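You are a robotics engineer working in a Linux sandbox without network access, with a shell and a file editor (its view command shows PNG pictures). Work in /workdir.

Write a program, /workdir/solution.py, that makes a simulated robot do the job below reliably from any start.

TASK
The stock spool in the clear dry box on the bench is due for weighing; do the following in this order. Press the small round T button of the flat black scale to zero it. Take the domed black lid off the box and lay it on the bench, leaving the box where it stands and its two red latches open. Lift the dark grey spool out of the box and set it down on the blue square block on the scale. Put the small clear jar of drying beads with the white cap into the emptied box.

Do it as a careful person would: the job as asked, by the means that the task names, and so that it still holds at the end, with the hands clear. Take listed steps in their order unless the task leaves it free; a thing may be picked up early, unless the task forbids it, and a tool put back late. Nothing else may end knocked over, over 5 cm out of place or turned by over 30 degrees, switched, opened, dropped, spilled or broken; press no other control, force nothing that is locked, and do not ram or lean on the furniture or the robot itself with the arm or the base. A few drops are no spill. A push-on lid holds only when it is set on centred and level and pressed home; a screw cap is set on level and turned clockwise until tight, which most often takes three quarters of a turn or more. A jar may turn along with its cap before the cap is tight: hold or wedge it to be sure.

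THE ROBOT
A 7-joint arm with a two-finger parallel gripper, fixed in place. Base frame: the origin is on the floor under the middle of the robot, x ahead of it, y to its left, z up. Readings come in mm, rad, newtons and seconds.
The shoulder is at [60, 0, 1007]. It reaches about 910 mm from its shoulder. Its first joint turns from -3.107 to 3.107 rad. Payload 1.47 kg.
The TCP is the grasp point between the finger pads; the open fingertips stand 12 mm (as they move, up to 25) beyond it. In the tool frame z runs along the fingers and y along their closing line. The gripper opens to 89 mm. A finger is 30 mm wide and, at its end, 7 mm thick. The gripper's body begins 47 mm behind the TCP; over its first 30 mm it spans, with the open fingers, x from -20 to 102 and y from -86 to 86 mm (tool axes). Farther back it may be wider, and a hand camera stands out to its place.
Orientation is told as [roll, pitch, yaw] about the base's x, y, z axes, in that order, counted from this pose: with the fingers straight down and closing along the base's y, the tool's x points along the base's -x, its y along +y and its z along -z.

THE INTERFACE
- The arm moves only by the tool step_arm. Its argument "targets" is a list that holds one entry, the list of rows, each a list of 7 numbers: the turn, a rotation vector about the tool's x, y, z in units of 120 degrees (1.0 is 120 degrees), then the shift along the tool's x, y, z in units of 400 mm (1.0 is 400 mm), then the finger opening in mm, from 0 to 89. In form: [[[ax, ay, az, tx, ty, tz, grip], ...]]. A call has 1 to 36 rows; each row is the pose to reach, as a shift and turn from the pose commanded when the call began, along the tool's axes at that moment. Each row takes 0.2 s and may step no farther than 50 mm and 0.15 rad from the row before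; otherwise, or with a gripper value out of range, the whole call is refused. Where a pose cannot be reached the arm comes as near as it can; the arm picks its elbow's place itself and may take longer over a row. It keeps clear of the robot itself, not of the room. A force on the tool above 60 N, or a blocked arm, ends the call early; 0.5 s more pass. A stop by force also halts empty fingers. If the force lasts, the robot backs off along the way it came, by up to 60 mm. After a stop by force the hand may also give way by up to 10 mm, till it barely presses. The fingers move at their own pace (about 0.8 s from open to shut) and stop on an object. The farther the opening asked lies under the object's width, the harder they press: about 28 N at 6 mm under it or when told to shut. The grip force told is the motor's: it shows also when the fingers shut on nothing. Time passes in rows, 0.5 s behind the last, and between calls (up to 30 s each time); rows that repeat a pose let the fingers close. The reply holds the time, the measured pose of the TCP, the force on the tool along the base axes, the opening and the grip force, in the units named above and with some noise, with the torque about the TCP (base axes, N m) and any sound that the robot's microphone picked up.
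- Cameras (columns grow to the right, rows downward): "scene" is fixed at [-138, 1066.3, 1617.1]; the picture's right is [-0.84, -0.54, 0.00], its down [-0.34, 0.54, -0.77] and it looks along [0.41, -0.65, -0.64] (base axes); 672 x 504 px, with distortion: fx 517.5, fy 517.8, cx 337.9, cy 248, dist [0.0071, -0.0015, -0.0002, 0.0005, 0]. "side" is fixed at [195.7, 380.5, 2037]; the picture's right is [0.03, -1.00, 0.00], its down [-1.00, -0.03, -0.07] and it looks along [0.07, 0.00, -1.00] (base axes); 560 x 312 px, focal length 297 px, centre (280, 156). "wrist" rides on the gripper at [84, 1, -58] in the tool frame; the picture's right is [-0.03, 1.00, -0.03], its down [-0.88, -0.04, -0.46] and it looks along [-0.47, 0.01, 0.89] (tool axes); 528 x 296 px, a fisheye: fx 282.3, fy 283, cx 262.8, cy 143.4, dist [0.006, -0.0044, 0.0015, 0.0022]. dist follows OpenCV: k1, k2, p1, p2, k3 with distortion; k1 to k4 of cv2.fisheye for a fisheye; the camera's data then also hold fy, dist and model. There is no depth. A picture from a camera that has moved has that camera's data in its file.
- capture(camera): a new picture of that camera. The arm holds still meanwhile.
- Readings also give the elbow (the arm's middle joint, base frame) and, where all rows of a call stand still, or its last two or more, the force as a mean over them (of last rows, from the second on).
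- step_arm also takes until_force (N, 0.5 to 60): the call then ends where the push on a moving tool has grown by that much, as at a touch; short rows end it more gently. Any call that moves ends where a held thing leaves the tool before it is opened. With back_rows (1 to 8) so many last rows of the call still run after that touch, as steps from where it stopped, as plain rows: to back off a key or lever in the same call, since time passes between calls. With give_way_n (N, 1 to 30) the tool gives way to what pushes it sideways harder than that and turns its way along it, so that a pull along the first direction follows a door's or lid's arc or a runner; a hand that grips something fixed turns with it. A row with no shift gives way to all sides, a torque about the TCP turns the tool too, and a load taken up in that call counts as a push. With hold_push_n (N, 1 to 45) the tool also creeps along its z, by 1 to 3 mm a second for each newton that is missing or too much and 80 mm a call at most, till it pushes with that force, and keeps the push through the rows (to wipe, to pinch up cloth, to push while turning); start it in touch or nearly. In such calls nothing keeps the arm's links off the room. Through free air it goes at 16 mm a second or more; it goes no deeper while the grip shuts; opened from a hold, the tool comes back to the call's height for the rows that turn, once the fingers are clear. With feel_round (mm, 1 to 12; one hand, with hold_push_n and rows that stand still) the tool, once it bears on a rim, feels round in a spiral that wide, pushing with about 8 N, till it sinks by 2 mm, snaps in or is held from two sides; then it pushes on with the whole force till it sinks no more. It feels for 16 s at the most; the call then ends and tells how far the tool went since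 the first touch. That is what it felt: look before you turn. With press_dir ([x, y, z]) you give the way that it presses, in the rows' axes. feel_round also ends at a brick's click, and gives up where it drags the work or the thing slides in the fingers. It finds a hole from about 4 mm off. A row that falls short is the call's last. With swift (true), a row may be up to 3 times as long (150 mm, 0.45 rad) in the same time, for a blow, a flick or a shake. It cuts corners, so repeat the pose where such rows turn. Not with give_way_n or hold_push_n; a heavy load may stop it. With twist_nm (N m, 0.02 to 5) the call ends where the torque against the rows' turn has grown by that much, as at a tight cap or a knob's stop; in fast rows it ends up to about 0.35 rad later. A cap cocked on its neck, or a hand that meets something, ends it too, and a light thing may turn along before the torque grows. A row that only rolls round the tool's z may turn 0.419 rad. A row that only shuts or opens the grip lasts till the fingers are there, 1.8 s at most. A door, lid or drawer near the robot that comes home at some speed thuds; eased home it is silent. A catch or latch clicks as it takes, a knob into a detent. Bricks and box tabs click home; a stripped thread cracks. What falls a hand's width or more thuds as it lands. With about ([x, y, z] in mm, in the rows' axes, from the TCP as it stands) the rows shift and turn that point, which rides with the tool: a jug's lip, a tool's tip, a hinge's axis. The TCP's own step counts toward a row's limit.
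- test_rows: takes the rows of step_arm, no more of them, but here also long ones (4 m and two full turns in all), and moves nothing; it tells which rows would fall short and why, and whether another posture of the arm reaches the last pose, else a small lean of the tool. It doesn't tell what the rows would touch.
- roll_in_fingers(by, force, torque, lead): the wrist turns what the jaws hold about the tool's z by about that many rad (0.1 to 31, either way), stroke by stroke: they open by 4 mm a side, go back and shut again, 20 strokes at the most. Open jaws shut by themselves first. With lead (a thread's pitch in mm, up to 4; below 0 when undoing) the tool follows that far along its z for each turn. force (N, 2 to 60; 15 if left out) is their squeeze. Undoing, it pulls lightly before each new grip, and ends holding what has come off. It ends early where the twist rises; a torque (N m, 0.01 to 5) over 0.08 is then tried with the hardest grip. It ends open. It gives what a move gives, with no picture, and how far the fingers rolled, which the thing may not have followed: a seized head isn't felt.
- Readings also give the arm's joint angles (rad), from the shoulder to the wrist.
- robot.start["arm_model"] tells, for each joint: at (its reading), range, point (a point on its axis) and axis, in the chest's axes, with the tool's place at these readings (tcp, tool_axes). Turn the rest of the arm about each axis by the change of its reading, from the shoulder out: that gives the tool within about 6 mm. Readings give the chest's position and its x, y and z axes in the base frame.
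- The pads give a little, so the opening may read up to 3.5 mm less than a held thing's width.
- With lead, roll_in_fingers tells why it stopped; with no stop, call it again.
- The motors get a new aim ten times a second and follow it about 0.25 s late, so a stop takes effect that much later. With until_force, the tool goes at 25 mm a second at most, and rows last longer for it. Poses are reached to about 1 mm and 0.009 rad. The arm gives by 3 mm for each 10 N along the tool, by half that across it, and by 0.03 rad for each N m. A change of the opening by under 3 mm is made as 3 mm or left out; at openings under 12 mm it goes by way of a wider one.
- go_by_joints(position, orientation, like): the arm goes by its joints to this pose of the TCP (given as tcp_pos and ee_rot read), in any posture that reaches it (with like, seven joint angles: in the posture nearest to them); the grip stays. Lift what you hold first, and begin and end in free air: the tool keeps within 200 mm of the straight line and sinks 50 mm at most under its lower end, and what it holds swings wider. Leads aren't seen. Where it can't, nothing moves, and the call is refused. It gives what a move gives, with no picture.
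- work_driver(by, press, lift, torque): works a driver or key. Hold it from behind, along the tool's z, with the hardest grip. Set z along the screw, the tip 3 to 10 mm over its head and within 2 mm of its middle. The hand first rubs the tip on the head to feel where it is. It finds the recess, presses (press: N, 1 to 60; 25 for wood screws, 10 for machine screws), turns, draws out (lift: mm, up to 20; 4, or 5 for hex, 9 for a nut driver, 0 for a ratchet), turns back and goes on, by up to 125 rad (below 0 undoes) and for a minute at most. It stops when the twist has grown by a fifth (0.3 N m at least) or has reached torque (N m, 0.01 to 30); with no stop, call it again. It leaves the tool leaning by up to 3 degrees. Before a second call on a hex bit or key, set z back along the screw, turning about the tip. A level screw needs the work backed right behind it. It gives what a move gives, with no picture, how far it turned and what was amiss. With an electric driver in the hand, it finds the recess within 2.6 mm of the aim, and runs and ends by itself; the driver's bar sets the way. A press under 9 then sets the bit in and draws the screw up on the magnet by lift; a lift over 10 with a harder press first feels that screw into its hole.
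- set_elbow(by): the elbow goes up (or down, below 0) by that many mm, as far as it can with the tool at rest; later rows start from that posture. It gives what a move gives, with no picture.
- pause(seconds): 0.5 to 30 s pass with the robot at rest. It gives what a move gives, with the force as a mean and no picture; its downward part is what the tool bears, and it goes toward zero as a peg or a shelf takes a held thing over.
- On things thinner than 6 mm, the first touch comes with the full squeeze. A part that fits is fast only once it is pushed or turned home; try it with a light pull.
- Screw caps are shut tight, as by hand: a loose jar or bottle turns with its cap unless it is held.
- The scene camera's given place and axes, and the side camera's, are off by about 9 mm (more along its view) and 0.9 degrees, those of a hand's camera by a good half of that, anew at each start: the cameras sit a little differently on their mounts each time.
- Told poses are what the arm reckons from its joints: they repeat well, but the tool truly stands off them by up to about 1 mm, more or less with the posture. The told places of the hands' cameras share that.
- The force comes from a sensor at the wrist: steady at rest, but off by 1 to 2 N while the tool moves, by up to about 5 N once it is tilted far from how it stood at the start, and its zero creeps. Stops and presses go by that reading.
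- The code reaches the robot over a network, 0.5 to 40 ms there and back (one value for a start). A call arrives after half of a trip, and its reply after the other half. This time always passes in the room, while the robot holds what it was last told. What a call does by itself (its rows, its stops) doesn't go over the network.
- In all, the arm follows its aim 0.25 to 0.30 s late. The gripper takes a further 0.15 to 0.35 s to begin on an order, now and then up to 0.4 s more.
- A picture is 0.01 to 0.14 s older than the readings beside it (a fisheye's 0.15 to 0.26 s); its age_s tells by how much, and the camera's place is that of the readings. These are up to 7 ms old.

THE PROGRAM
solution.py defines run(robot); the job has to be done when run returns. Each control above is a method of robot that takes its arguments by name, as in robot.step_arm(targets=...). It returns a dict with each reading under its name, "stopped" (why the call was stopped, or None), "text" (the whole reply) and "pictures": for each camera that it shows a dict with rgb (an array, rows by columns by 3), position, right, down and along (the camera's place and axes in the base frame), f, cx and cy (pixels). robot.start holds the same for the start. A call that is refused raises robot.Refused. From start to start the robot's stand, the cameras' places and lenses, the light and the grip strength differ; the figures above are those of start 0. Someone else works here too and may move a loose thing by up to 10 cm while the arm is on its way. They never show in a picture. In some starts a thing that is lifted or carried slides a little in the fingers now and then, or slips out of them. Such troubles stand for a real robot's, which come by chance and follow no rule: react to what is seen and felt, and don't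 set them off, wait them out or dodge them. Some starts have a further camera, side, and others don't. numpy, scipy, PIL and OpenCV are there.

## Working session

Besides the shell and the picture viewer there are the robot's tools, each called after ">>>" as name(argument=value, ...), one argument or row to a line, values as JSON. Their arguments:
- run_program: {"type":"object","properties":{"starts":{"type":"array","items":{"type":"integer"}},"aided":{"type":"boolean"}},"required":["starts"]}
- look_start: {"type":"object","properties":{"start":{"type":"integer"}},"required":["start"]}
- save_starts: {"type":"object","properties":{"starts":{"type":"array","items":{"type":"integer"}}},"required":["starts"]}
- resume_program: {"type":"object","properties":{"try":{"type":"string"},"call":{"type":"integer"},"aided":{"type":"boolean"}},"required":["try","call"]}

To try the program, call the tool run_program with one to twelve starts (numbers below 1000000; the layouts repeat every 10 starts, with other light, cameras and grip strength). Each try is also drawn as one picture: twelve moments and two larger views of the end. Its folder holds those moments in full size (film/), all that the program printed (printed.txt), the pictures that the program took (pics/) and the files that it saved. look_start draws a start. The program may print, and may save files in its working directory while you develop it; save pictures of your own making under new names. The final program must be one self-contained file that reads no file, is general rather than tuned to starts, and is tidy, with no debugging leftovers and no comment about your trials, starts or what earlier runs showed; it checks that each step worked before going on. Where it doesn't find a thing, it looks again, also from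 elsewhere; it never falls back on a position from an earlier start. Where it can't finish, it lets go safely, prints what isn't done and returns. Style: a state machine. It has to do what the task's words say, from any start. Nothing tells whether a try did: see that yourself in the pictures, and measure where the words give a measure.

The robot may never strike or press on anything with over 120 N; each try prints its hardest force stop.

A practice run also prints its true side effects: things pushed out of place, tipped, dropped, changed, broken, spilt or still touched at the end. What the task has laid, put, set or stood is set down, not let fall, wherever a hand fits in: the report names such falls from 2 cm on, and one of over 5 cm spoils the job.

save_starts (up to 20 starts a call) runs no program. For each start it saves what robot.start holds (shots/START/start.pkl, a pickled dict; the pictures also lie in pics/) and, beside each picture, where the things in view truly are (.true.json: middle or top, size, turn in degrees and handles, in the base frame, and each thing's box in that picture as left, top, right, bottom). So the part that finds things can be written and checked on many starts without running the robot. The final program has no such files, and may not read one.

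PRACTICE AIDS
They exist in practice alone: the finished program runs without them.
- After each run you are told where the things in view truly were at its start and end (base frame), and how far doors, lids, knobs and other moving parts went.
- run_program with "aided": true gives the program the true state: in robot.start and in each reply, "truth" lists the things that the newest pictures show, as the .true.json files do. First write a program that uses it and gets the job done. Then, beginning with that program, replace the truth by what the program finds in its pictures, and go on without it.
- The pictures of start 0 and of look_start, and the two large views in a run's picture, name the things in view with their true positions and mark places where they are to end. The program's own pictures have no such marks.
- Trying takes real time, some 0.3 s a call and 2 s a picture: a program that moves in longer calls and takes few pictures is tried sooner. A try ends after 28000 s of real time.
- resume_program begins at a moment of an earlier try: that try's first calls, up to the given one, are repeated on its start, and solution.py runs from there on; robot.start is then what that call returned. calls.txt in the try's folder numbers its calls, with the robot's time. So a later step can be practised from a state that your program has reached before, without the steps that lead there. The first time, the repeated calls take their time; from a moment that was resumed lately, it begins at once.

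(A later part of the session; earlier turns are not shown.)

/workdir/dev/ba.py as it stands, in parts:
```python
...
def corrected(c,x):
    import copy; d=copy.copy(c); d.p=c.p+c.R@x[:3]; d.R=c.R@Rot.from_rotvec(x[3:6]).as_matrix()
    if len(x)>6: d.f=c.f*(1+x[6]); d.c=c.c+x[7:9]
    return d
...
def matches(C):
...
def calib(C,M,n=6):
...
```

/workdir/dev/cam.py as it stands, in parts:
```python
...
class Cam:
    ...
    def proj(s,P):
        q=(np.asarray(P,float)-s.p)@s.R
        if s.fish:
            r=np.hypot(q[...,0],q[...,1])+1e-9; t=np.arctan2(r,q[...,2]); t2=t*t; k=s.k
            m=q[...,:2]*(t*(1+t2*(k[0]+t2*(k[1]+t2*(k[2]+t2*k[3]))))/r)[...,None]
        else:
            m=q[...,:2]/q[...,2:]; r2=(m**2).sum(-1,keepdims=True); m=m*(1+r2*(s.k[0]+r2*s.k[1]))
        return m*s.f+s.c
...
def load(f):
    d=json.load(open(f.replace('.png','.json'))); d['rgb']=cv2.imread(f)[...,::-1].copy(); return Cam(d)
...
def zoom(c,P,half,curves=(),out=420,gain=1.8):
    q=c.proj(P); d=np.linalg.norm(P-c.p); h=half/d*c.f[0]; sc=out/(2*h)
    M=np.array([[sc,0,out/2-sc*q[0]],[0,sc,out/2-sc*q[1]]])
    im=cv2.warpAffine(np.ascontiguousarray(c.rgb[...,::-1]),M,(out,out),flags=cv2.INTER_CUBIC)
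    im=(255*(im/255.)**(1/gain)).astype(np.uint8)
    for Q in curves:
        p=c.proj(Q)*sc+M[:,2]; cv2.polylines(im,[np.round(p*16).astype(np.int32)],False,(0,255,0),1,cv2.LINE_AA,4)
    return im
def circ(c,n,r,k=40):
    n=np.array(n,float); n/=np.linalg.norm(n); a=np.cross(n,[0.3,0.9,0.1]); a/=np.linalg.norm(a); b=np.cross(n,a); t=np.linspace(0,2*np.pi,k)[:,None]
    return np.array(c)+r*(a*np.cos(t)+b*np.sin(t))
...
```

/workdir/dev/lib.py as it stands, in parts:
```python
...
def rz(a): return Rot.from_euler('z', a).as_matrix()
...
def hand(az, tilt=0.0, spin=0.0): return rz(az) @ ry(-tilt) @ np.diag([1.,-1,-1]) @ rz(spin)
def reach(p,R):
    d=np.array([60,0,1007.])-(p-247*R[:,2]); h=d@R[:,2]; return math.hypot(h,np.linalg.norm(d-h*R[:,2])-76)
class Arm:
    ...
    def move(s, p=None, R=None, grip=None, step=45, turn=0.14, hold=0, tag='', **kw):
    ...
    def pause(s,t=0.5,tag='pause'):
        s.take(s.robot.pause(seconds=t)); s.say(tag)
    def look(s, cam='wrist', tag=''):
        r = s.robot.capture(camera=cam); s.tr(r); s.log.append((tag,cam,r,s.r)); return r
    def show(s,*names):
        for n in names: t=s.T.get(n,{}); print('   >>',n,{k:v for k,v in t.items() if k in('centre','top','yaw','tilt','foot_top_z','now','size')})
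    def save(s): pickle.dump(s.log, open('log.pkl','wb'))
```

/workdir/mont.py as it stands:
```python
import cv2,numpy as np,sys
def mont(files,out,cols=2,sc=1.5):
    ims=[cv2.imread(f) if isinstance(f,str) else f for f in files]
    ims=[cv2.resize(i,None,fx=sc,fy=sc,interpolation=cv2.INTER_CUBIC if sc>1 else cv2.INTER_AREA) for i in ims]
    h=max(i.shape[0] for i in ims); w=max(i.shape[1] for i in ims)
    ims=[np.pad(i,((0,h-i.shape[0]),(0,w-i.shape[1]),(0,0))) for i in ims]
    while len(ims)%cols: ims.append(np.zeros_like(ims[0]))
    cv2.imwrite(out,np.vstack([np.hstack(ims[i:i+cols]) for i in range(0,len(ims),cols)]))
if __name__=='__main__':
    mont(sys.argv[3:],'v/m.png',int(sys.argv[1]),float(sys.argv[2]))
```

```bash
cd /workdir; sed -n '9,44p' runs/005_start0/printed.txt | sed -E "s/ q \[[^]]*\]//; s/reach [0-9]+ //; s/'size': \[[^]]*\], //" | cut -c1-170;  python3 mont.py 3 1.1 $(ls runs/005_start0/pics/*wrist.png | sed -n '5,6p;9p;11p;14p;18,21p')
```

```text
 err [-0.3 -0.1 -0.3] 0.003 23.4 [449.2, 474.7, 931.4] F [-0.1, -0.9, -2.3] M [0.23, -0.13, 0.03] gap 12.8 27.6  
pause 24.4 [449.3, 474.8, 931.6] F [-0.1, -0.7, -2.4] M [0.21, -0.13, 0.04] gap 12.8 28.0  {'mean force': [-0.1, -0.71, -2.31]}
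   >> rear dry box lid {'centre': [398.0, 416.0, 900.0], 'yaw': -41.0, 'tilt': 0, 'foot_top_z': [871.0, 929.0]}
lid down err [ 0.7  0.4 11.3] 0.004 27.3 [450.2, 475.2, 913.0] F [0.3, -0.2, -0.4] M [0.19, 0.02, 0.05] gap 12.8 28.3 stopped in row 12: the force on the tool changed by 
pause 28.3 [450.2, 475.2, 913.0] F [0.4, -0.1, -0.7] M [0.25, -0.05, 0.02] gap 12.8 28.1  {'mean force': [-0.06, -0.74, -0.53]}
 err [-0.9 -0.4 -0.1] 0.008 29.9 [449.3, 474.8, 912.9] F [0.0, -0.7, -0.9] M [0.13, -0.04, 0.04] gap 35.2 0.1  {'mean force': [0.03, -0.7, -0.74]}
 err [-0.2  0.1  0.4] 0.000 31.2 [449.1, 474.9, 963.3] F [0.1, -0.9, -0.8] M [0.15, -0.02, 0.04] gap 35.2 0.1  
   >> rear dry box lid {'centre': [399.0, 416.0, 882.0], 'yaw': -41.0, 'tilt': 0, 'foot_top_z': [853.0, 910.0]}
 err [-0.5 -0.2 -0.3] 0.002 33.0 [383.4, 399.1, 1156.4] F [-0.1, -0.9, -0.7] M [0.15, -0.03, 0.04] gap 35.2 0.0  
 err [ 0.3  0.5 -0.7] 0.002 35.3 [193.4, 523.2, 1144.8] F [0.0, -1.0, -1.0] M [0.18, -0.05, 0.05] gap 35.2 0.0  {'mean force': [-0.2, -0.83, -0.95]}
 err [-0.6 -0.1 -0.2] 0.008 36.9 [218.8, 552.9, 1087.9] F [-0.1, -1.1, -0.6] M [0.16, -0.04, 0.06] gap 83.6 0.0  {'mean force': [0.17, -0.58, -0.77]}
onto spool err [-3.8 -3.6  8.8] 0.004 40.0 [238.2, 575.4, 1047.8] F [-0.6, -1.8, 0.3] M [0.16, -0.08, 0.04] gap 83.6 0.6 stopped in row 13: the force on the tool changed 
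pause 41.0 [238.2, 575.3, 1047.8] F [-0.5, -1.0, 0.3] M [0.16, -0.08, 0.06] gap 83.6 0.1  {'mean force': [-0.47, -1.13, 0.28]}
grip err [-0.2 -0.9  2.5] 0.005 43.0 [238.0, 574.4, 1050.3] F [-0.2, -5.1, 5.8] M [-0.12, 0.1, 0.04] gap 66.0 28.1  {'mean force': [-0.68, -2.5, 4.03]}
pause 44.0 [238.0, 574.4, 1050.3] F [0.1, 0.8, 3.8] M [-0.03, -0.03, 0.09] gap 66.0 28.4  {'mean force': [-0.72, -2.8, 4.88]}
 err [ 0.3 -0.2 -3.9] 0.010 45.9 [238.3, 574.2, 1066.4] F [-0.1, -0.9, -9.9] M [0.09, -0.01, 0.04] gap 66.0 27.6  
pause 47.0 [238.4, 574.3, 1066.3] F [-0.1, -0.7, -10.2] M [0.08, -0.02, 0.03] gap 66.0 28.2  {'mean force': [-0.09, -0.78, -10.26]}
   >> filament spool {'centre': [242.0, 579.0, 977.0], 'yaw': 178.0, 'tilt': 90, 'foot_top_z': [876.0, 1078.0]}
 err [-0.6  0.6  1.3] 0.004 51.1 [237.4, 575.0, 1266.6] F [0.0, -1.0, -10.3] M [0.12, 0.0, 0.06] gap 66.0 27.8  
pause 52.1 [237.7, 575.0, 1266.7] F [0.2, -0.9, -10.3] M [0.11, 0.01, 0.06] gap 66.0 27.8  {'mean force': [0.07, -0.94, -10.27]}
   >> filament spool {'centre': [241.0, 579.0, 1177.0], 'yaw': -149.0, 'tilt': 90, 'foot_top_z': [1077.0, 1278.0]}
   >> rear dry box {'centre': [242.0, 579.0, 940.0], 'yaw': -41.0, 'tilt': 0, 'foot_top_z': [853.0, 1027.0]}
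 err [0.3 0.9 0. ] 0.003 56.5 [595.3, 286.3, 1260.3] F [-0.2, -0.5, -9.6] M [0.1, 0.03, 0.06] gap 66.0 28.3  
 err [ 1.2 -1.2 -0.6] 0.001 59.4 [596.2, 284.2, 1109.7] F [0.1, -1.0, -10.3] M [0.13, 0.0, 0.06] gap 66.0 27.8  
pause 60.4 [596.0, 284.2, 1110.0] F [-0.1, -0.9, -10.2] M [0.1, -0.01, 0.06] gap 66.0 27.9  {'mean force': [-0.04, -0.89, -10.25]}
   >> filament spool {'centre': [600.0, 289.0, 1021.0], 'yaw': -173.0, 'tilt': 90, 'foot_top_z': [920.0, 1121.0]}
spool down err [-0.3 -0.4 15.4] 0.008 64.7 [594.7, 285.0, 1090.7] F [0.7, -0.8, -4.9] M [0.2, -0.07, 0.05] gap 66.0 28.1 stopped in row 19: the force on the tool changed 
pause 65.7 [594.9, 285.2, 1090.7] F [0.5, -0.7, -6.4] M [0.21, -0.09, 0.05] gap 66.0 27.6  {'mean force': [0.57, -0.72, -5.89]}
   >> filament spool {'centre': [599.0, 290.0, 1001.0], 'yaw': 49.0, 'tilt': 90, 'foot_top_z': [901.0, 1101.0]}
 err [0.4 0.2 0. ] 0.009 67.5 [595.3, 285.4, 1090.7] F [0.2, -1.0, -0.8] M [0.18, -0.01, 0.08] gap 88.8 0.1  {'mean force': [0.24, -0.91, -2.04]}
   >> filament spool {'centre': [602.0, 294.0, 1001.0], 'yaw': -131.0, 'tilt': 90, 'foot_top_z': [897.0, 1106.0]}
 err [ 0.  -0.1 -0.4] 0.004 69.5 [557.7, 242.0, 1172.2] F [0.0, -1.0, -0.7] M [0.16, -0.04, 0.05] gap 88.8 0.1  
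   >> filament spool {'centre': [603.0, 295.0, 1001.0], 'yaw': -131.0, 'tilt': 90, 'foot_top_z': [895.0, 1107.0]}
pause 80.0 [557.7, 242.0, 1172.2] F [0.0, -1.0, -0.8] M [0.17, -0.04, 0.05] gap 88.8 0.0  {'mean force': [0.04, -0.99, -0.75]}
   >> filament spool {'centre': [603.0, 295.0, 1001.0], 'yaw': -131.0, 'tilt': 90, 'foot_top_z': [895.0, 1107.0]}
pause 90.5 [557.7, 242.0, 1172.2] F [0.0, -1.0, -1.0] M [0.18, -0.04, 0.05] gap 88.8 0.0  {'mean force': [-0.07, -1.01, -0.82]}
```

View /workdir/v/m.png

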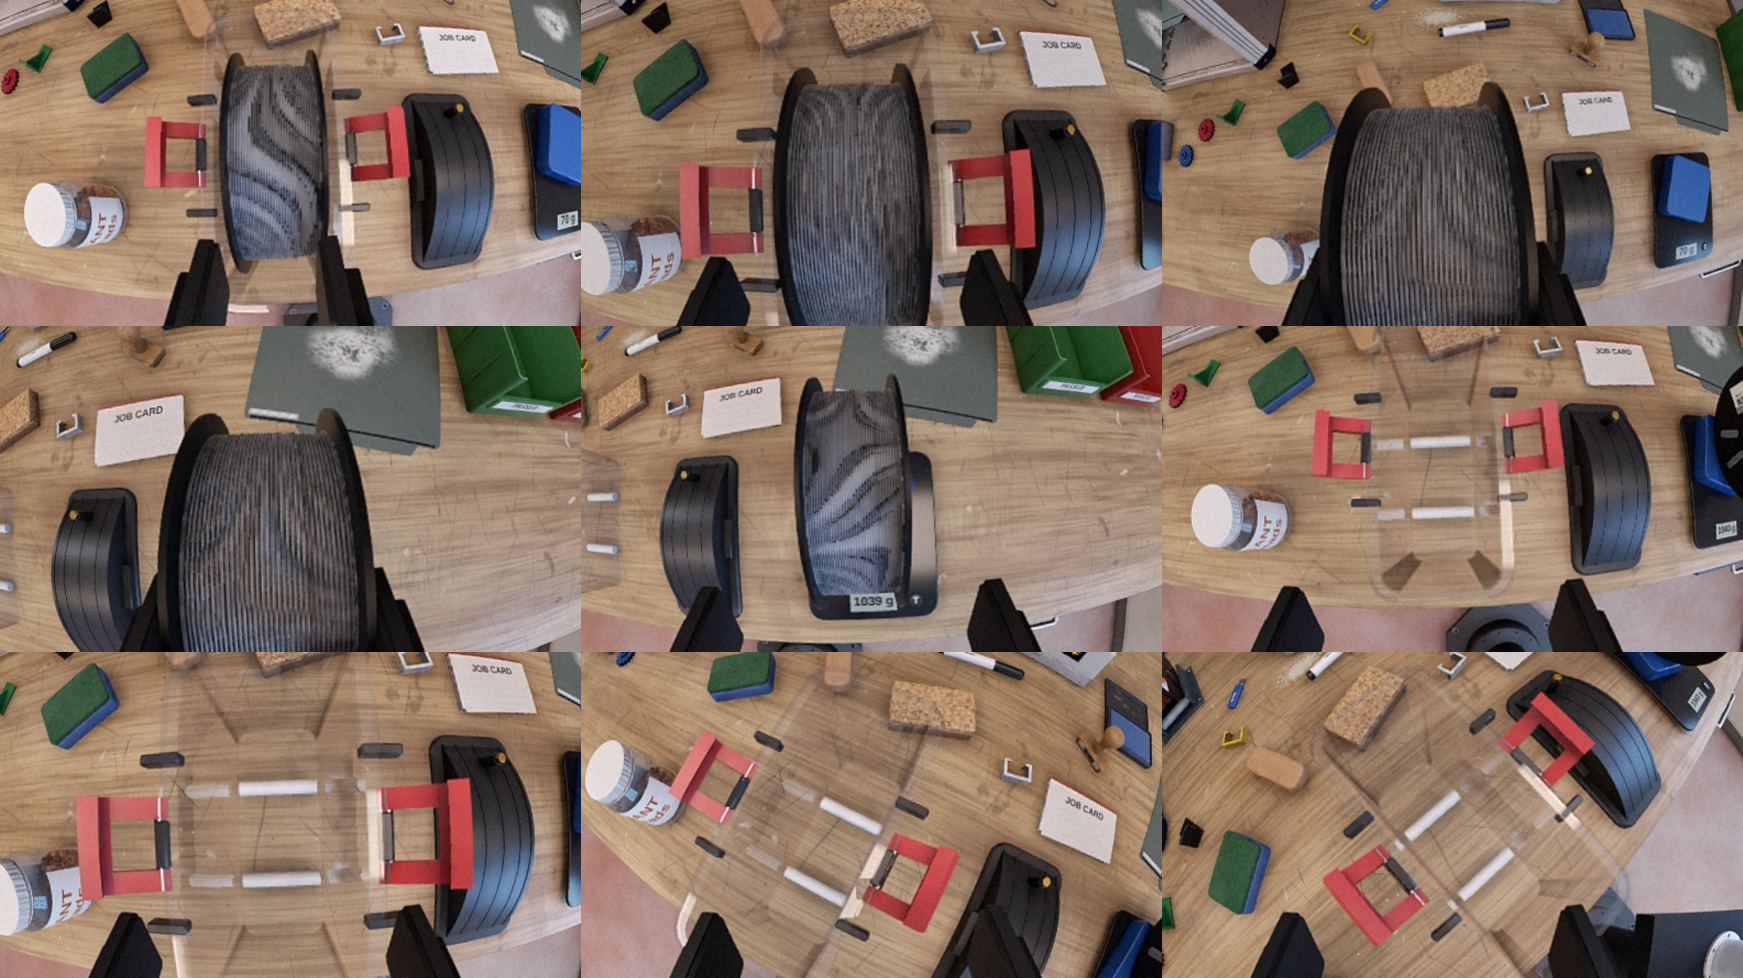

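```bash
cd /workdir; cat > t1.py <<'E'
import sys,glob; sys.path.insert(0,'dev')
from ba import *; from mont import mont
np.set_printoptions(suppress=True,linewidth=200)
_,x=pickle.load(open('c0.pkl','rb'))
fs=sorted(glob.glob('runs/005_start0/pics/*wrist.png'))
C=[load(f) for f in fs[-4:]+[fs[-5],fs[4]]]
calib(C,matches(C))
C=[corrected(c,x) for c in C]
ya=np.radians(49); u=np.array([np.cos(ya),np.sin(ya),0]); v=np.array([-u[1],u[0],0]); Z=np.array([0,0,1.]); o=np.array([242,579,0.])
B=np.array([u,v,Z])
def W(P): return o+np.array(P,float)@B
def ortho(c,z,hu=135,hv=105,s=2):
    a,b=np.meshgrid(np.arange(hu,-hu,-1/s),np.arange(hv,-hv,-1/s),indexing='ij')
    q=c.proj(W(np.stack([a,b,a*0+z],-1))).astype(np.float32)
    im=cv2.remap(c.rgb[...,::-1].copy(),q[...,0],q[...,1],cv2.INTER_CUBIC)
    m=np.median(im.reshape(-1,3),0); im=np.clip((im-m)*2.5+128,0,255).astype(np.uint8)
    for i in range(-120,121,20):
        for j in range(-100,101,20): cv2.circle(im,(int((hv-j)*s),int((hu-i)*s)),1+(i==0 or j==0),(0,255,0),-1)
    return im
mont([ortho(c,z) for z in (1027,862) for c in C[:4]],'v/m.png',4,1)
E
python3 t1.py
```

```text
n 1314 med0 1.198 med 0.219 [ 7.5976 -4.4038 -2.3397  0.0078 -0.0013 -0.0028] [0.2688 0.2129 0.3558 0.0005 0.0006 0.0004]
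```

View /workdir/v/m.png

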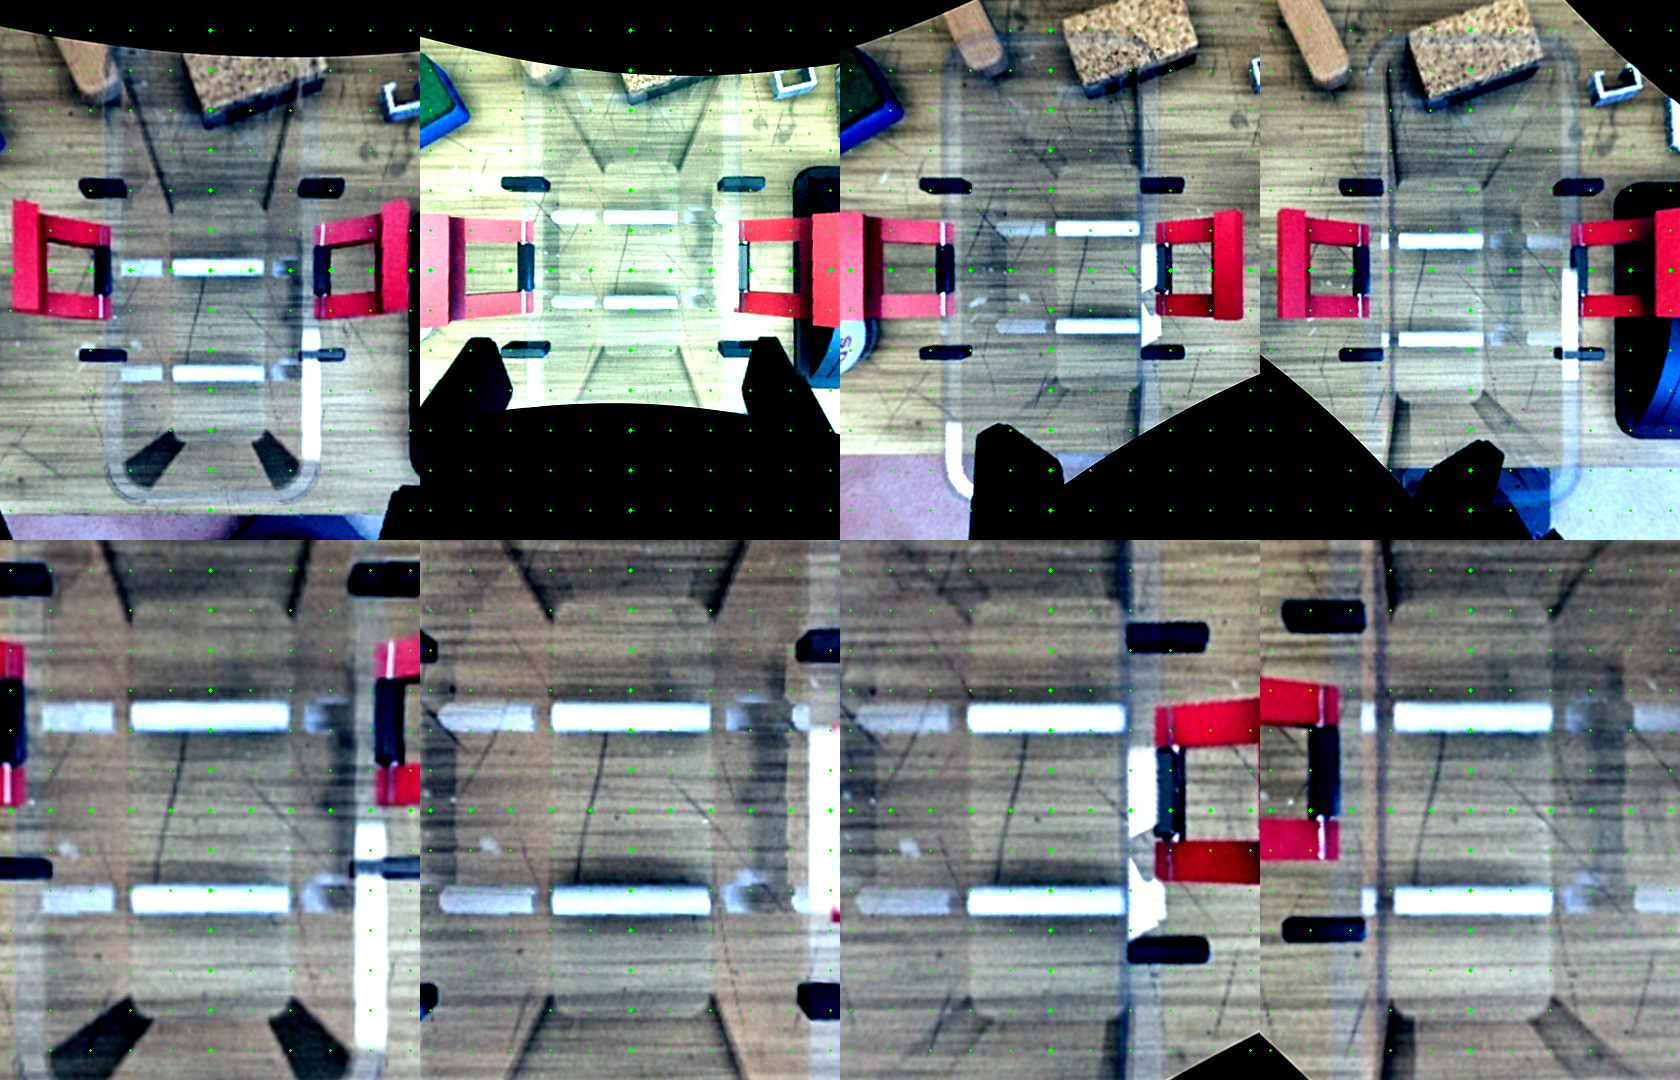

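```bash
cd /workdir; cat > t1.py <<'E'
import sys,glob; sys.path.insert(0,'dev')
from ba import *; from mont import mont
np.set_printoptions(suppress=True,linewidth=200)
x=np.array([ 7.8,-5.0,-3.0,0.007,-0.002,-0.0035])
L=lambda r,n: corrected(load(f'runs/{r:03d}_start0/pics/{n:03d}_wrist.png'),x)
Z=np.array([0,0,1.])
j=np.array([21,705,853.])
cur=[circ(j+Z*h,Z,r) for h,r in((0,36),(6,40),(100,40),(117,34),(132,34))]
ims=[zoom(c,j+Z*70,85,cur,gain=1) for c in (L(2,7),L(2,16),L(2,2),L(3,18))]
def ortho(c,o,ya,hu=135,hv=105,s=2):
    u=np.array([np.cos(ya),np.sin(ya),0]); v=np.array([-u[1],u[0],0])
    a,b=np.meshgrid(np.arange(hu,-hu,-1/s),np.arange(hv,-hv,-1/s),indexing='ij')
    q=c.proj(o+a[...,None]*u+b[...,None]*v).astype(np.float32)
    im=cv2.remap(c.rgb[...,::-1].copy(),q[...,0],q[...,1],cv2.INTER_CUBIC)
    im=(255*(im/255.)**(1/1.5)).astype(np.uint8)
    for i in range(-120,121,20):
        for k in range(-100,101,20): cv2.circle(im,(int((hv-k)*s),int((hu-i)*s)),1+(i==0 or k==0),(0,255,0),-1)
    return im
ims+=[ortho(c,np.array([583.5,254.8,871]),np.radians(49)) for c in (L(3,2),L(3,12),L(2,25),L(3,14))]
mont(ims,'v/m.png',4,1)
E
python3 t1.py
```

```text
(no output)
```

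View /workdir/v/m.png

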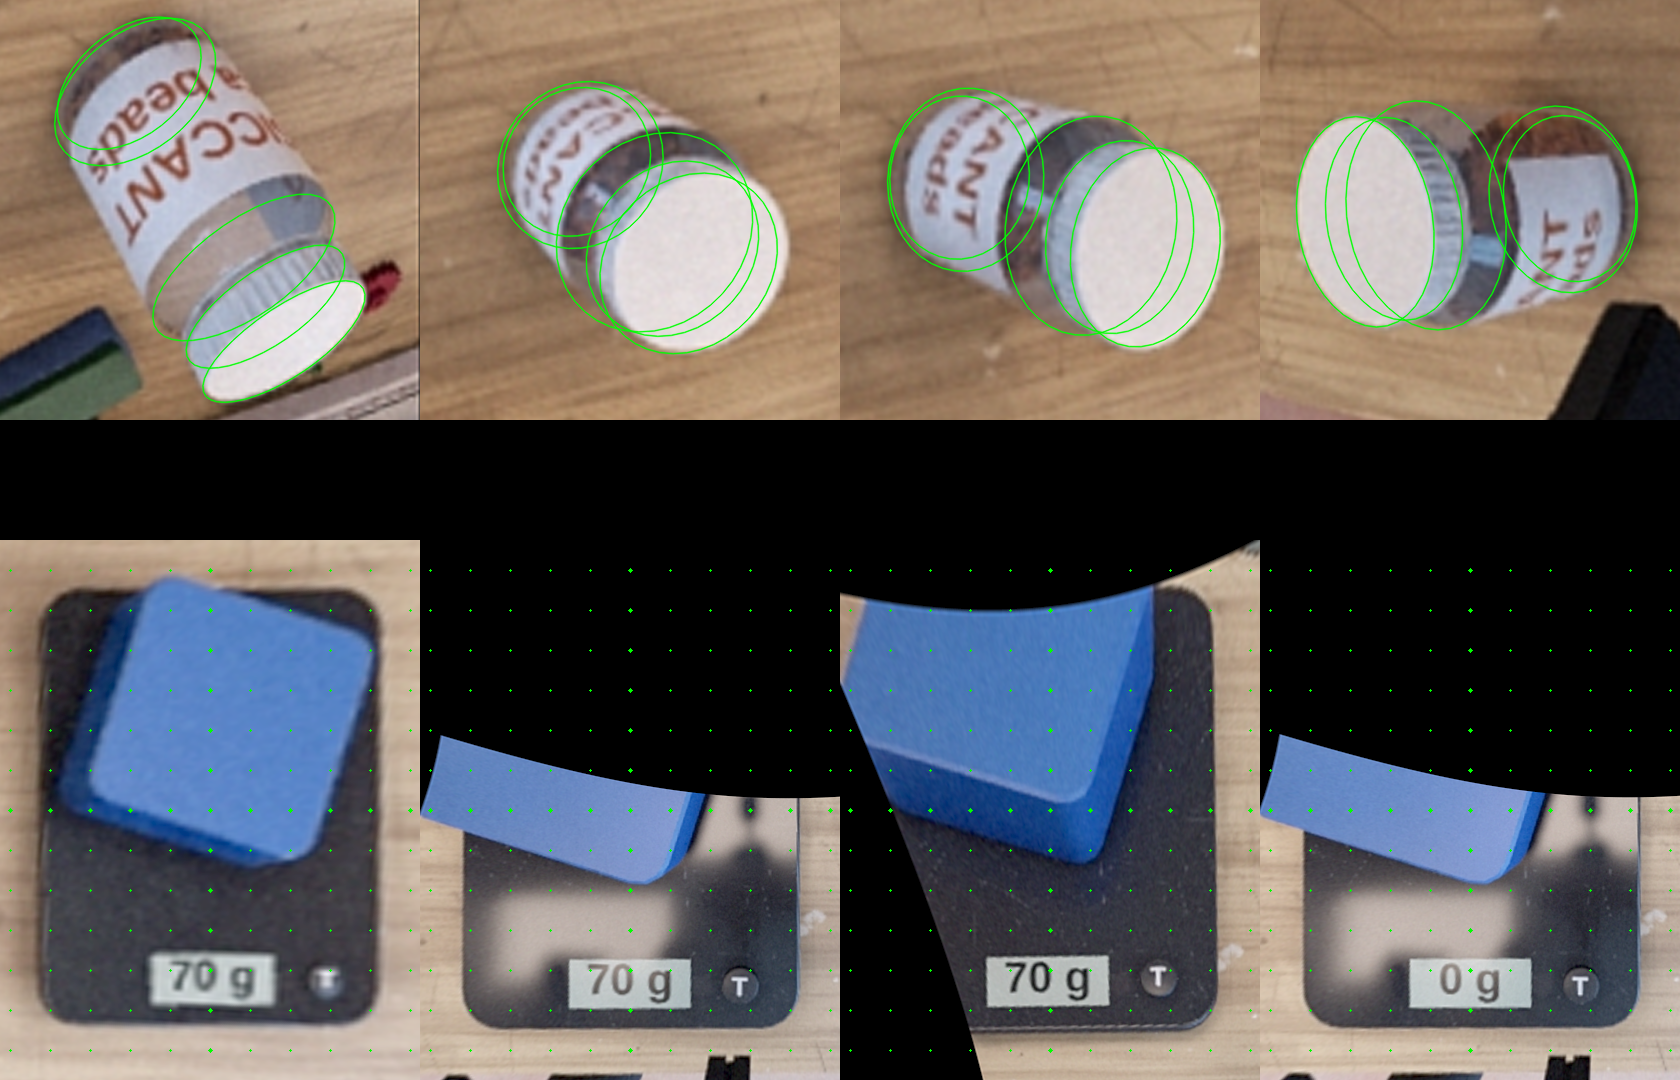

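```bash
cd /workdir; cat > dev/e5.py <<'E'
def run(robot):
    A=Arm(robot)
    try: go(A)
    finally: A.save(); print(' '*2600)
def tipz(g): return math.sqrt(55**2-(g/2-9)**2)-30
def go(A):
    w=A.r['pictures']['wrist']; cp=A.R.T@(w['position']-A.p); ca=A.R.T@w['along']
    A.log.append(('start','wrist',A.r,A.r))
    def view(t,az,tilt,d,tag,**k):
        R=hand(az,rad(tilt)); p=t-R@ca*d-R@cp
        while reach(p,R)>635: tilt+=2; R=hand(az,rad(tilt)); p=t-R@ca*d-R@cp
        A.move(p,R,hold=3,tag=tag,**k); A.look(tag=tag)
    C=lambda n: np.array(A.T[n].get('centre',A.T[n].get('top')))
    box=C('filament spool'); ya=math.radians(A.T['filament spool']['yaw']); bench=box[2]-108
    u=np.array([math.cos(ya),math.sin(ya),0]); v=np.array([-u[1],u[0],0]); o=box*[1,1,0]+Z*bench
    for a in (80,50,20):
        a=rad(a); A.move([60+440*math.cos(a),440*math.sin(a),1280],hand(a,rad(38)),hold=3,tag='sweep'); A.look(tag='sweep')
    mid=o-v*200+u*30
    for da,t in ((-70,52),(-45,8),(45,8),(75,52)): view(mid,ya+rad(da),t,430,'calib')
    view(C('kitchen scale tare button')+u*60+v*40,ya,30,290,'scale')
    b=C('kitchen scale tare button'); R=hand(ya)
    A.move(b+Z*85,R,grip=0,hold=4); A.look(tag='button')
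    b=C('kitchen scale tare button')
    A.move(b+Z*38,R)
    A.move(b+Z*18,R,until_force=7,step=1.5,tag='press')
    A.move(b+Z*85,R); A.pause(2.5); A.look(tag='zero')
    A.move(b+Z*300,hand(ya,rad(30)),grip=89)
    view(o+Z*180,ya,36,230,'box')
    o=C('rear dry box lid')*[1,1,0]+Z*bench
    R=hand(ya,rad(32))
    g=o+u*90+Z*212-R[:,2]*25
    A.move(g+Z*55,R,grip=40,hold=3); A.look(tag='port')
    A.move(g,R,until_force=3,step=4,tag='onto port')
    A.move(grip=0,hold=3,tag='grip'); A.look(tag='lid gripped')
    A.move(g+Z*12,step=1.5,tag='pull')
    A.move(g+Z*60,R,step=10,hold=3,tag='lifted'); A.look(tag='lid up'); A.show('rear dry box lid')
    q=g-v*225-u*20
    A.move(q+Z*60,R,step=25,tag='over')
    A.move(q-Z*150,R,step=25,hold=3,tag='low'); A.look(tag='lid low'); A.show('rear dry box lid')
    if A.gap<5: A.look('scene'); A.move(A.p+Z*200-u*100,hold=3); A.look(tag='lost'); A.show('rear dry box lid'); return
    A.move(q-Z*185,R,until_force=3,step=2,tag='lid down')
    A.move(grip=35,hold=2); A.move(A.p+Z*50,step=15)
    A.move(q+Z*70-u*100,R,grip=89,hold=3); A.look(tag='lid laid'); A.show('rear dry box lid')
    view(o+Z*180,ya,36,210,'spool')
    box=C('filament spool')
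    R=hand(ya,rad(34))
    g=box+Z*76+u*8-R[:,2]*19.5
    A.move(g+Z*45,R,hold=3); A.look(tag='spool near')
    A.move(g,R,until_force=4,step=5,tag='onto spool')
    A.move(grip=50,hold=3,tag='grip'); A.look(tag='spool gripped')
    g=A.p.copy()
    A.move(g+Z*20,R,step=3,tag='pull')
    A.move(g+Z*215,R,step=15,hold=3,tag='lifted'); A.look(tag='spool up'); A.show('filament spool')
    q=C('weighing riser top')+(g-box)+Z*100
    A.move((q+v*130)*[1,1,0]+Z*A.p[2],R,step=25,hold=3,tag='beside'); A.look(tag='spool beside'); A.show('filament spool')
    if A.gap<60: A.look('scene'); A.show('filament spool'); return
    q=C('weighing riser top')+(g-box)+Z*100
    A.move(q+Z*60,R,step=25)
    A.move(q+Z*25,R,step=20,hold=3,tag='low'); A.look(tag='spool low'); A.show('filament spool')
    if A.gap<60: A.look('scene'); A.show('filament spool'); return
    A.move(q-Z*15,R,until_force=10,step=1.5,tag='spool down'); A.pause()
    A.move(grip=89,hold=2); A.move(A.p+Z*60,step=15)
    view(q-Z*80,ya,45,260,'spool set'); A.show('filament spool','weighing riser top')
    view(o+Z*180,ya,36,210,'empty')
    j=C('desiccant jar')+Z*68; az=math.atan2(j[1],j[0]-60)
    view(j,az,40,230,'jar')
    j=C('desiccant jar')+Z*68; az=math.atan2(j[1],j[0]-60); e=np.array([math.cos(az),math.sin(az),0])
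    th=rad(21); R=hand(az,th); g=j-Z*16+e*3-R[:,2]*19
    A.move(g-R[:,2]*50,R,hold=3,tag='jar near'); A.look(tag='jar near'); A.show('desiccant jar')
    if np.linalg.norm(C('desiccant jar')+Z*68-j)>3:
        j=C('desiccant jar')+Z*68; g=j-Z*16+e*3-R[:,2]*19; A.move(g-R[:,2]*50,R,hold=3,tag='jar near again')
    A.move(g,R,until_force=4,step=5,tag='onto jar')
    A.move(grip=50,hold=3,tag='grip'); A.look(tag='jar gripped'); A.show('desiccant jar')
    R=A.R.copy(); off=R.T@(C('desiccant jar')-Z*64-A.p); up=R.T@Z
    A.move(g+Z*30-e*15,R,step=5,tag='pull')
    A.move(g+Z*230-e*180,R,step=20,hold=3,tag='lifted'); A.look(tag='jar up'); A.show('desiccant jar')
    R=rz(ya+math.pi/2-az)@R
    A.move(o-u*110+Z*225-R@off,R,step=25,turn=0.1,tag='turned')
    A.move(o-u*55+Z*190-R@off,R,step=15,hold=3,tag='over'); A.look(tag='jar over'); A.show('desiccant jar')
    if A.gap<60: A.look('scene'); A.show('desiccant jar'); return
    d=(C('desiccant jar')-o)@v; print('lateral',d); o=o-v*d
    A.move(o-u*50+Z*150-R@off,R,step=4,until_force=3,tag='enter')
    A.move(o+Z*60-R@off,R,step=5,until_force=3,tag='along'); A.pause(); A.look(tag='jar in'); A.show('desiccant jar')
    A.move(o-Z*5-R@off,R,step=3,until_force=4,tag='jar down'); A.pause(); A.look(tag='jar down'); A.look('scene'); A.show('desiccant jar')
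    A.move(grip=85,hold=2); A.move(A.p+Z*60-u*10,step=10); A.move(A.p+Z*70-u*40,step=20)
    view(o+Z*180,ya+1,36,200,'end'); A.show('desiccant jar','rear dry box')
E
cat dev/lib.py dev/e5.py > solution.py
```

```text
(no output)
```

>>> run_program(
  starts=[4],
  aided=true,
)

```text
start 4: the simulator could not run this start; take another
```

>>> run_program(
  starts=[14,1],
  aided=true,
)

```text
start 14: the simulator could not run this start; take another

start 1: the program ran to its end; ended at 143 s after 91 calls; force stops 0; side effects: none; picture: runs/007_start1/film.png
truly, at the start (base frame, mm): kitchen scale tare button middle [545.0, 60.0, 867.0], slid to -0.0 (shut 0.0, open 2.0); rear dry box middle [304.0, 538.0, 935.0], turned -52.0 degrees; filament spool middle [304.0, 538.0, 956.0], turned 39.0 degrees; weighing riser top [604.0, 148.0, 896.0], turned -42.0 degrees; desiccant jar middle [110.0, 703.0, 912.0], turned -52.0 degrees; rear dry box right latch middle [353.0, 475.0, 1028.0], turned to 60.0 degrees (shut 0.0, open 60.0); rear dry box lid middle [304.0, 538.0, 1051.0], turned -52.0 degrees
truly, at the end (base frame, mm): kitchen scale tare button middle [545.0, 60.0, 867.0], slid to -0.0 (shut 0.0, open 2.0); rear dry box middle [304.0, 537.0, 935.0], turned -51.0 degrees; filament spool middle [599.0, 145.0, 996.0], turned 39.0 degrees; weighing riser top [604.0, 148.0, 896.0], turned -42.0 degrees; desiccant jar middle [305.0, 536.0, 923.0], turned -8.0 degrees; rear dry box right latch middle [354.0, 475.0, 1029.0], turned to 58.2 degrees (shut 0.0, open 60.0); jar lid middle [305.0, 535.0, 983.0], turned -8.0 degrees; rear dry box left latch middle [254.0, 598.0, 1028.0], turned to 60.0 degrees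 (shut 0.0, open 60.0); rear dry box lid middle [429.0, 350.0, 877.0], turned -51.0 degrees; printed clip middle [509.0, 526.0, 856.0], turned 111.0 degrees; sanding block middle [520.0, 639.0, 863.0], turned -14.0 degrees; nail brush middle [441.0, 767.0, 865.0], turned -75.0 degrees; job card middle [614.0, 421.0, 858.0], turned -47.0 degrees; pad of job cards middle [615.0, 426.0, 853.0], turned -49.0 degrees; sponge middle [313.0, 817.0, 864.0]
truly, parts that move: kitchen scale tare button slides from 0 (shut) to 2 (open) mm: -0 at the start, -0 to 1.8 on the way, -0 at the end; rear dry box right latch turns from 0 (shut) to 60 (open) degrees: 60 at the start, 58.2 to 60 on the way, 58.2 at the end; rear dry box left latch turns from 0 (shut) to 60 (open) degrees: 60 at the start, 60 to 60 on the way, 60 at the end; dryer start key slides from 0 (shut) to 2 (open) mm: -0 at the start, -0 to -0 on the way, -0 at the end; tool drawer slides from 0 (shut) to 380 (open) mm: 27.5 at the start, 27.5 to 27.5 on the way, 27.5 at the end; spares drawer slides from 0 (shut) to 380 (open) mm: 0 at the start, 0 to 0 on the way, 0 at the end; dryer heat dial turns from -50 (shut) to 50 (open) degrees: -50 at the start, -50 to -50 on the way, -50 at the end
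```

```bash
cd /workdir; cat > pl.sh <<'E'
sed -E "s/ q \[[^]]*\]//; s/'size': \[[^]]*\], //; s/ M \[[^]]*\]//; s/\{'mean force': //; s/: the force on the tool changed.*row/ /" | cut -c1-${1:-165}
E
grep -A30 '^empty' runs/007_start1/printed.txt | bash pl.sh; ls runs; ls runs/006*
```

```text
empty reach 466 err [-1.4 -0.6 -1.8] 0.005 101.4 [259.2, 508.3, 1138.6] F [-0.3, 0.1, -0.2] gap 88.7 0.0  [-0.54, 0.5, -0.08]}
jar reach 489 err [ 0.4 -0.5 -0.2] 0.003 103.8 [100.3, 640.2, 1108.0] F [-0.3, -0.2, 0.2] gap 88.7 0.2  [-0.54, 0.23, -0.04]}
jar near reach 570 err [-0.4 -0.2 -0.1] 0.005 105.8 [108.1, 681.1, 1028.3] F [-0.3, -0.1, -0.1] gap 88.7 0.1  [-0.63, 0.26, -0.2]}
   >> desiccant jar {'centre': [110.0, 703.0, 912.0], 'yaw': -52.0, 'tilt': 0, 'foot_top_z': [848.0, 976.0]}
onto jar reach 570 err [-0.5 -0.  -0.2] 0.007 108.4 [109.2, 699.2, 981.5] F [-0.4, -0.5, -0.1] gap 88.7 0.1  
grip reach 572 err [ 0.5 -0.1  0.5] 0.001 110.3 [109.7, 699.1, 982.0] F [-0.2, -0.4, 0.1] gap 68.0 27.9  [-0.32, -0.24, 0.01]}
   >> desiccant jar {'centre': [110.0, 703.0, 912.0], 'yaw': -52.0, 'tilt': 0, 'foot_top_z': [848.0, 977.0]}
pull reach 567 err [-0.3 -0.1 -0.1] 0.001 112.3 [108.4, 684.1, 1011.6] F [-0.6, -0.3, -1.8] gap 68.0 28.0  
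lifted reach 547 err [-0.5 -0.3  0.2] 0.007 116.0 [96.5, 519.4, 1211.9] F [-0.4, -0.1, -1.9] gap 68.0 27.8  [-0.32, -0.39, -1.67]}
   >> desiccant jar {'centre': [97.0, 524.0, 1143.0], 'yaw': -52.0, 'tilt': 1, 'foot_top_z': [1078.0, 1208.0]}
turned reach 563 err [ 1.2 -0.6 -1.2] 0.004 119.0 [222.2, 465.1, 1205.8] F [-0.7, -0.2, -1.6] gap 68.0 27.7  
over reach 576 err [-1.5  1.5  1. ] 0.002 121.9 [262.2, 501.8, 1173.0] F [-0.4, -0.5, -2.1] gap 68.0 28.4  [-0.58, -0.33, -2.01]}
   >> desiccant jar {'centre': [258.0, 506.0, 1104.0], 'yaw': -9.0, 'tilt': 0, 'foot_top_z': [1040.0, 1168.0]}
lateral 4.080067221669452
enter reach 553 err [-0.7  0.2 -0.4] 0.006 124.6 [269.5, 500.5, 1131.6] F [-0.3, -0.3, -1.5] gap 68.0 28.1  
along reach 544 err [ 0.9 -0.1 -0.7] 0.005 129.3 [309.9, 531.7, 1041.3] F [-1.2, 0.6, -1.9] gap 68.0 27.9  
pause 130.3 [309.6, 532.0, 1041.7] F [-1.3, 0.7, -2.0] gap 68.0 27.8  [-1.14, 0.4, -1.75]}
   >> desiccant jar {'centre': [305.0, 537.0, 973.0], 'yaw': -8.0, 'tilt': 1, 'foot_top_z': [907.0, 1038.0]}
jar down reach 517 err [ 0.1 -0.6 15.6] 0.005 134.7 [309.1, 531.2, 992.6] F [-0.6, -0.2, -0.3] gap 68.0 28.2 stopped in row 19 's line, as far along as the tool got"
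pause 135.7 [309.2, 531.1, 992.6] F [-0.6, -0.1, -0.3] gap 68.0 27.2  [-0.59, -0.19, -0.27]}
   >> desiccant jar {'centre': [305.0, 536.0, 923.0], 'yaw': -8.0, 'tilt': 1, 'foot_top_z': [858.0, 989.0]}
 reach 523 err [ 0.2 -0.1  0. ] 0.009 137.3 [309.4, 531.0, 992.6] F [-0.5, 0.2, -0.1] gap 84.7 0.0  [-0.67, -0.01, -0.01]}
 reach 540 err [-0.  -0.1 -0.4] 0.000 139.2 [301.6, 524.6, 1052.2] F [-0.4, 0.0, -0.1] gap 84.7 0.1  
 reach 546 err [0.3 0.8 0.7] 0.001 140.8 [270.8, 500.2, 1122.9] F [-0.5, -0.2, -0.1] gap 84.7 0.1  
end reach 463 err [-0.4 -0.7 -0.3] 0.006 142.9 [307.6, 482.9, 1130.1] F [-0.7, -0.1, -0.1] gap 84.7 0.0  [-0.72, -0.29, 0.02]}
   >> desiccant jar {'centre': [305.0, 536.0, 923.0], 'yaw': -8.0, 'tilt': 1, 'foot_top_z': [858.0, 989.0]}
   >> rear dry box {'centre': [304.0, 537.0, 935.0], 'yaw': -51.0, 'tilt': 0, 'foot_top_z': [848.0, 1022.0]}
                                                                                                                                                                     
002_start0
003_start0
004_start0
005_start0
006_start4
007_start1
007_start14
pics
printed.txt
solution.py
```

View /workdir/runs/007_start1/film.png

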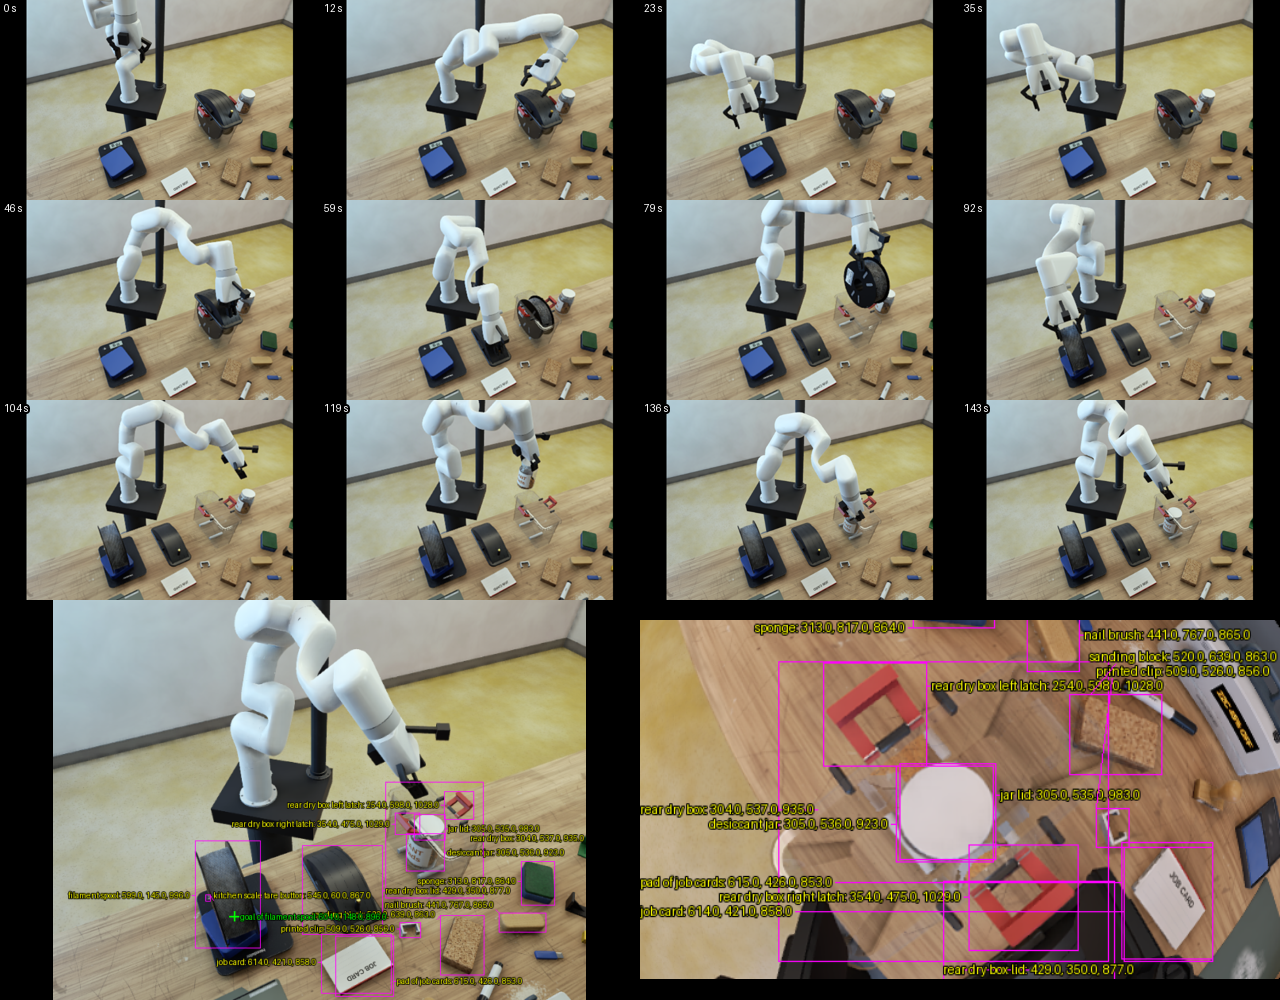

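```bash
cd /workdir; cat runs/006_start4/printed.txt | head -5 | cut -c1-200; ls runs/006_start4/pics runs/007_start14/pics; cat > tl.py <<'E'
import pickle,sys,numpy as np
for d in sys.argv[1:]:
    print('==',d)
    L=pickle.load(open(d+'/log.pkl','rb')); last={}
    for tag,cam,r,s in L:
        out=[]
        for t in r['truth']:
            n=t['name']+('' if 'centre' in t else ' top'); c=np.array(t.get('centre',t.get('top'))+[t.get('now',0)*3,t.get('tilt',0)])
            if n in last and abs(c-last[n][0]).max()>2.5 and not any(k in n for k in('lid','spool','jar')): out.append(f'{n} {c-last[n][0]} since {last[n][1]}')
            last[n]=(c,tag)
        if out: print(tag,s['t'],out)
E
python3 tl.py runs/007_start1
```

```text
sweep reach 479 err [0.3 0.3 0. ] 0.004 3.9 [136.7, 433.6, 1280.0] F [0.0, -0.1, -0.5] M [0.06, -0.01, 0.02] gap 88.7 0.1 q [ 0.7 -0.6  0.4  1.9  0.4  1.2 -0.3]  {'mean force': [-0.1, 0.09, -0.37]}
sweep reach 479 err [ 0.1 -0.7  0.2] 0.006 6.3 [342.9, 336.4, 1280.2] F [-0.5, 0.0, -0.9] M [0.07, -0.11, -0.02] gap 88.7 0.1 q [ 0.5 -0.5  0.3  1.9  0.2  1.1 -0.2]  {'mean force': [-0.2, -0.33, -0.75
sweep reach 479 err [0.1 0.4 0.7] 0.008 8.6 [473.6, 150.9, 1280.7] F [-0.4, -0.1, -0.5] M [0.02, -0.1, 0.01] gap 88.7 0.1 q [ 0.2 -0.5  0.1  1.9  0.1  1.1 -0.1]  {'mean force': [-0.19, -0.37, -0.57]}
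runs/006_start4/pics:
000_scene.json
000_scene.png
000_side.json
000_side.png
000_wrist.json
000_wrist.png
002_wrist.json
002_wrist.png
005_wrist.json
005_wrist.png
007_wrist.json
007_wrist.png

runs/007_start14/pics:
000_scene.json
000_scene.png
000_side.json
000_side.png
000_wrist.json
000_wrist.png
002_wrist.json
002_wrist.png
005_wrist.json
005_wrist.png
007_wrist.json
007_wrist.png
== runs/007_start1
jar 103.8 ['printed bracket [195. -56.   0.   0.   0.] since jar']
jar near 105.8 ['printed bracket [-195.   56.    0.    0.    0.] since jar', 'printed bracket [195. -56.   0.   0.   0.] since jar near', 'printed gear [-100.   15.    0.    0. -180.] since jar near', 'printed clip [-70. 395.   0.   0.   0.] since empty']
jar gripped 110.3 ['printed bracket [-195.   56.    0.    0.    0.] since jar near', 'printed bracket [195. -56.   0.   0.   0.] since jar gripped', 'printed gear [100. -15.   0.   0. 180.] since jar near', 'printed gear [-100.   15.    0.    0. -180.] since jar gripped']
jar over 121.9 ['printed clip [  70. -395.    0.    0.    0.] since jar gripped']
jar in 130.3 ['rear dry box right latch [ 1.  -2.   0.  -4.5  0. ] since jar over', 'rear dry box left latch [ 1. -3.  0.  0.  0.] since jar over']
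```

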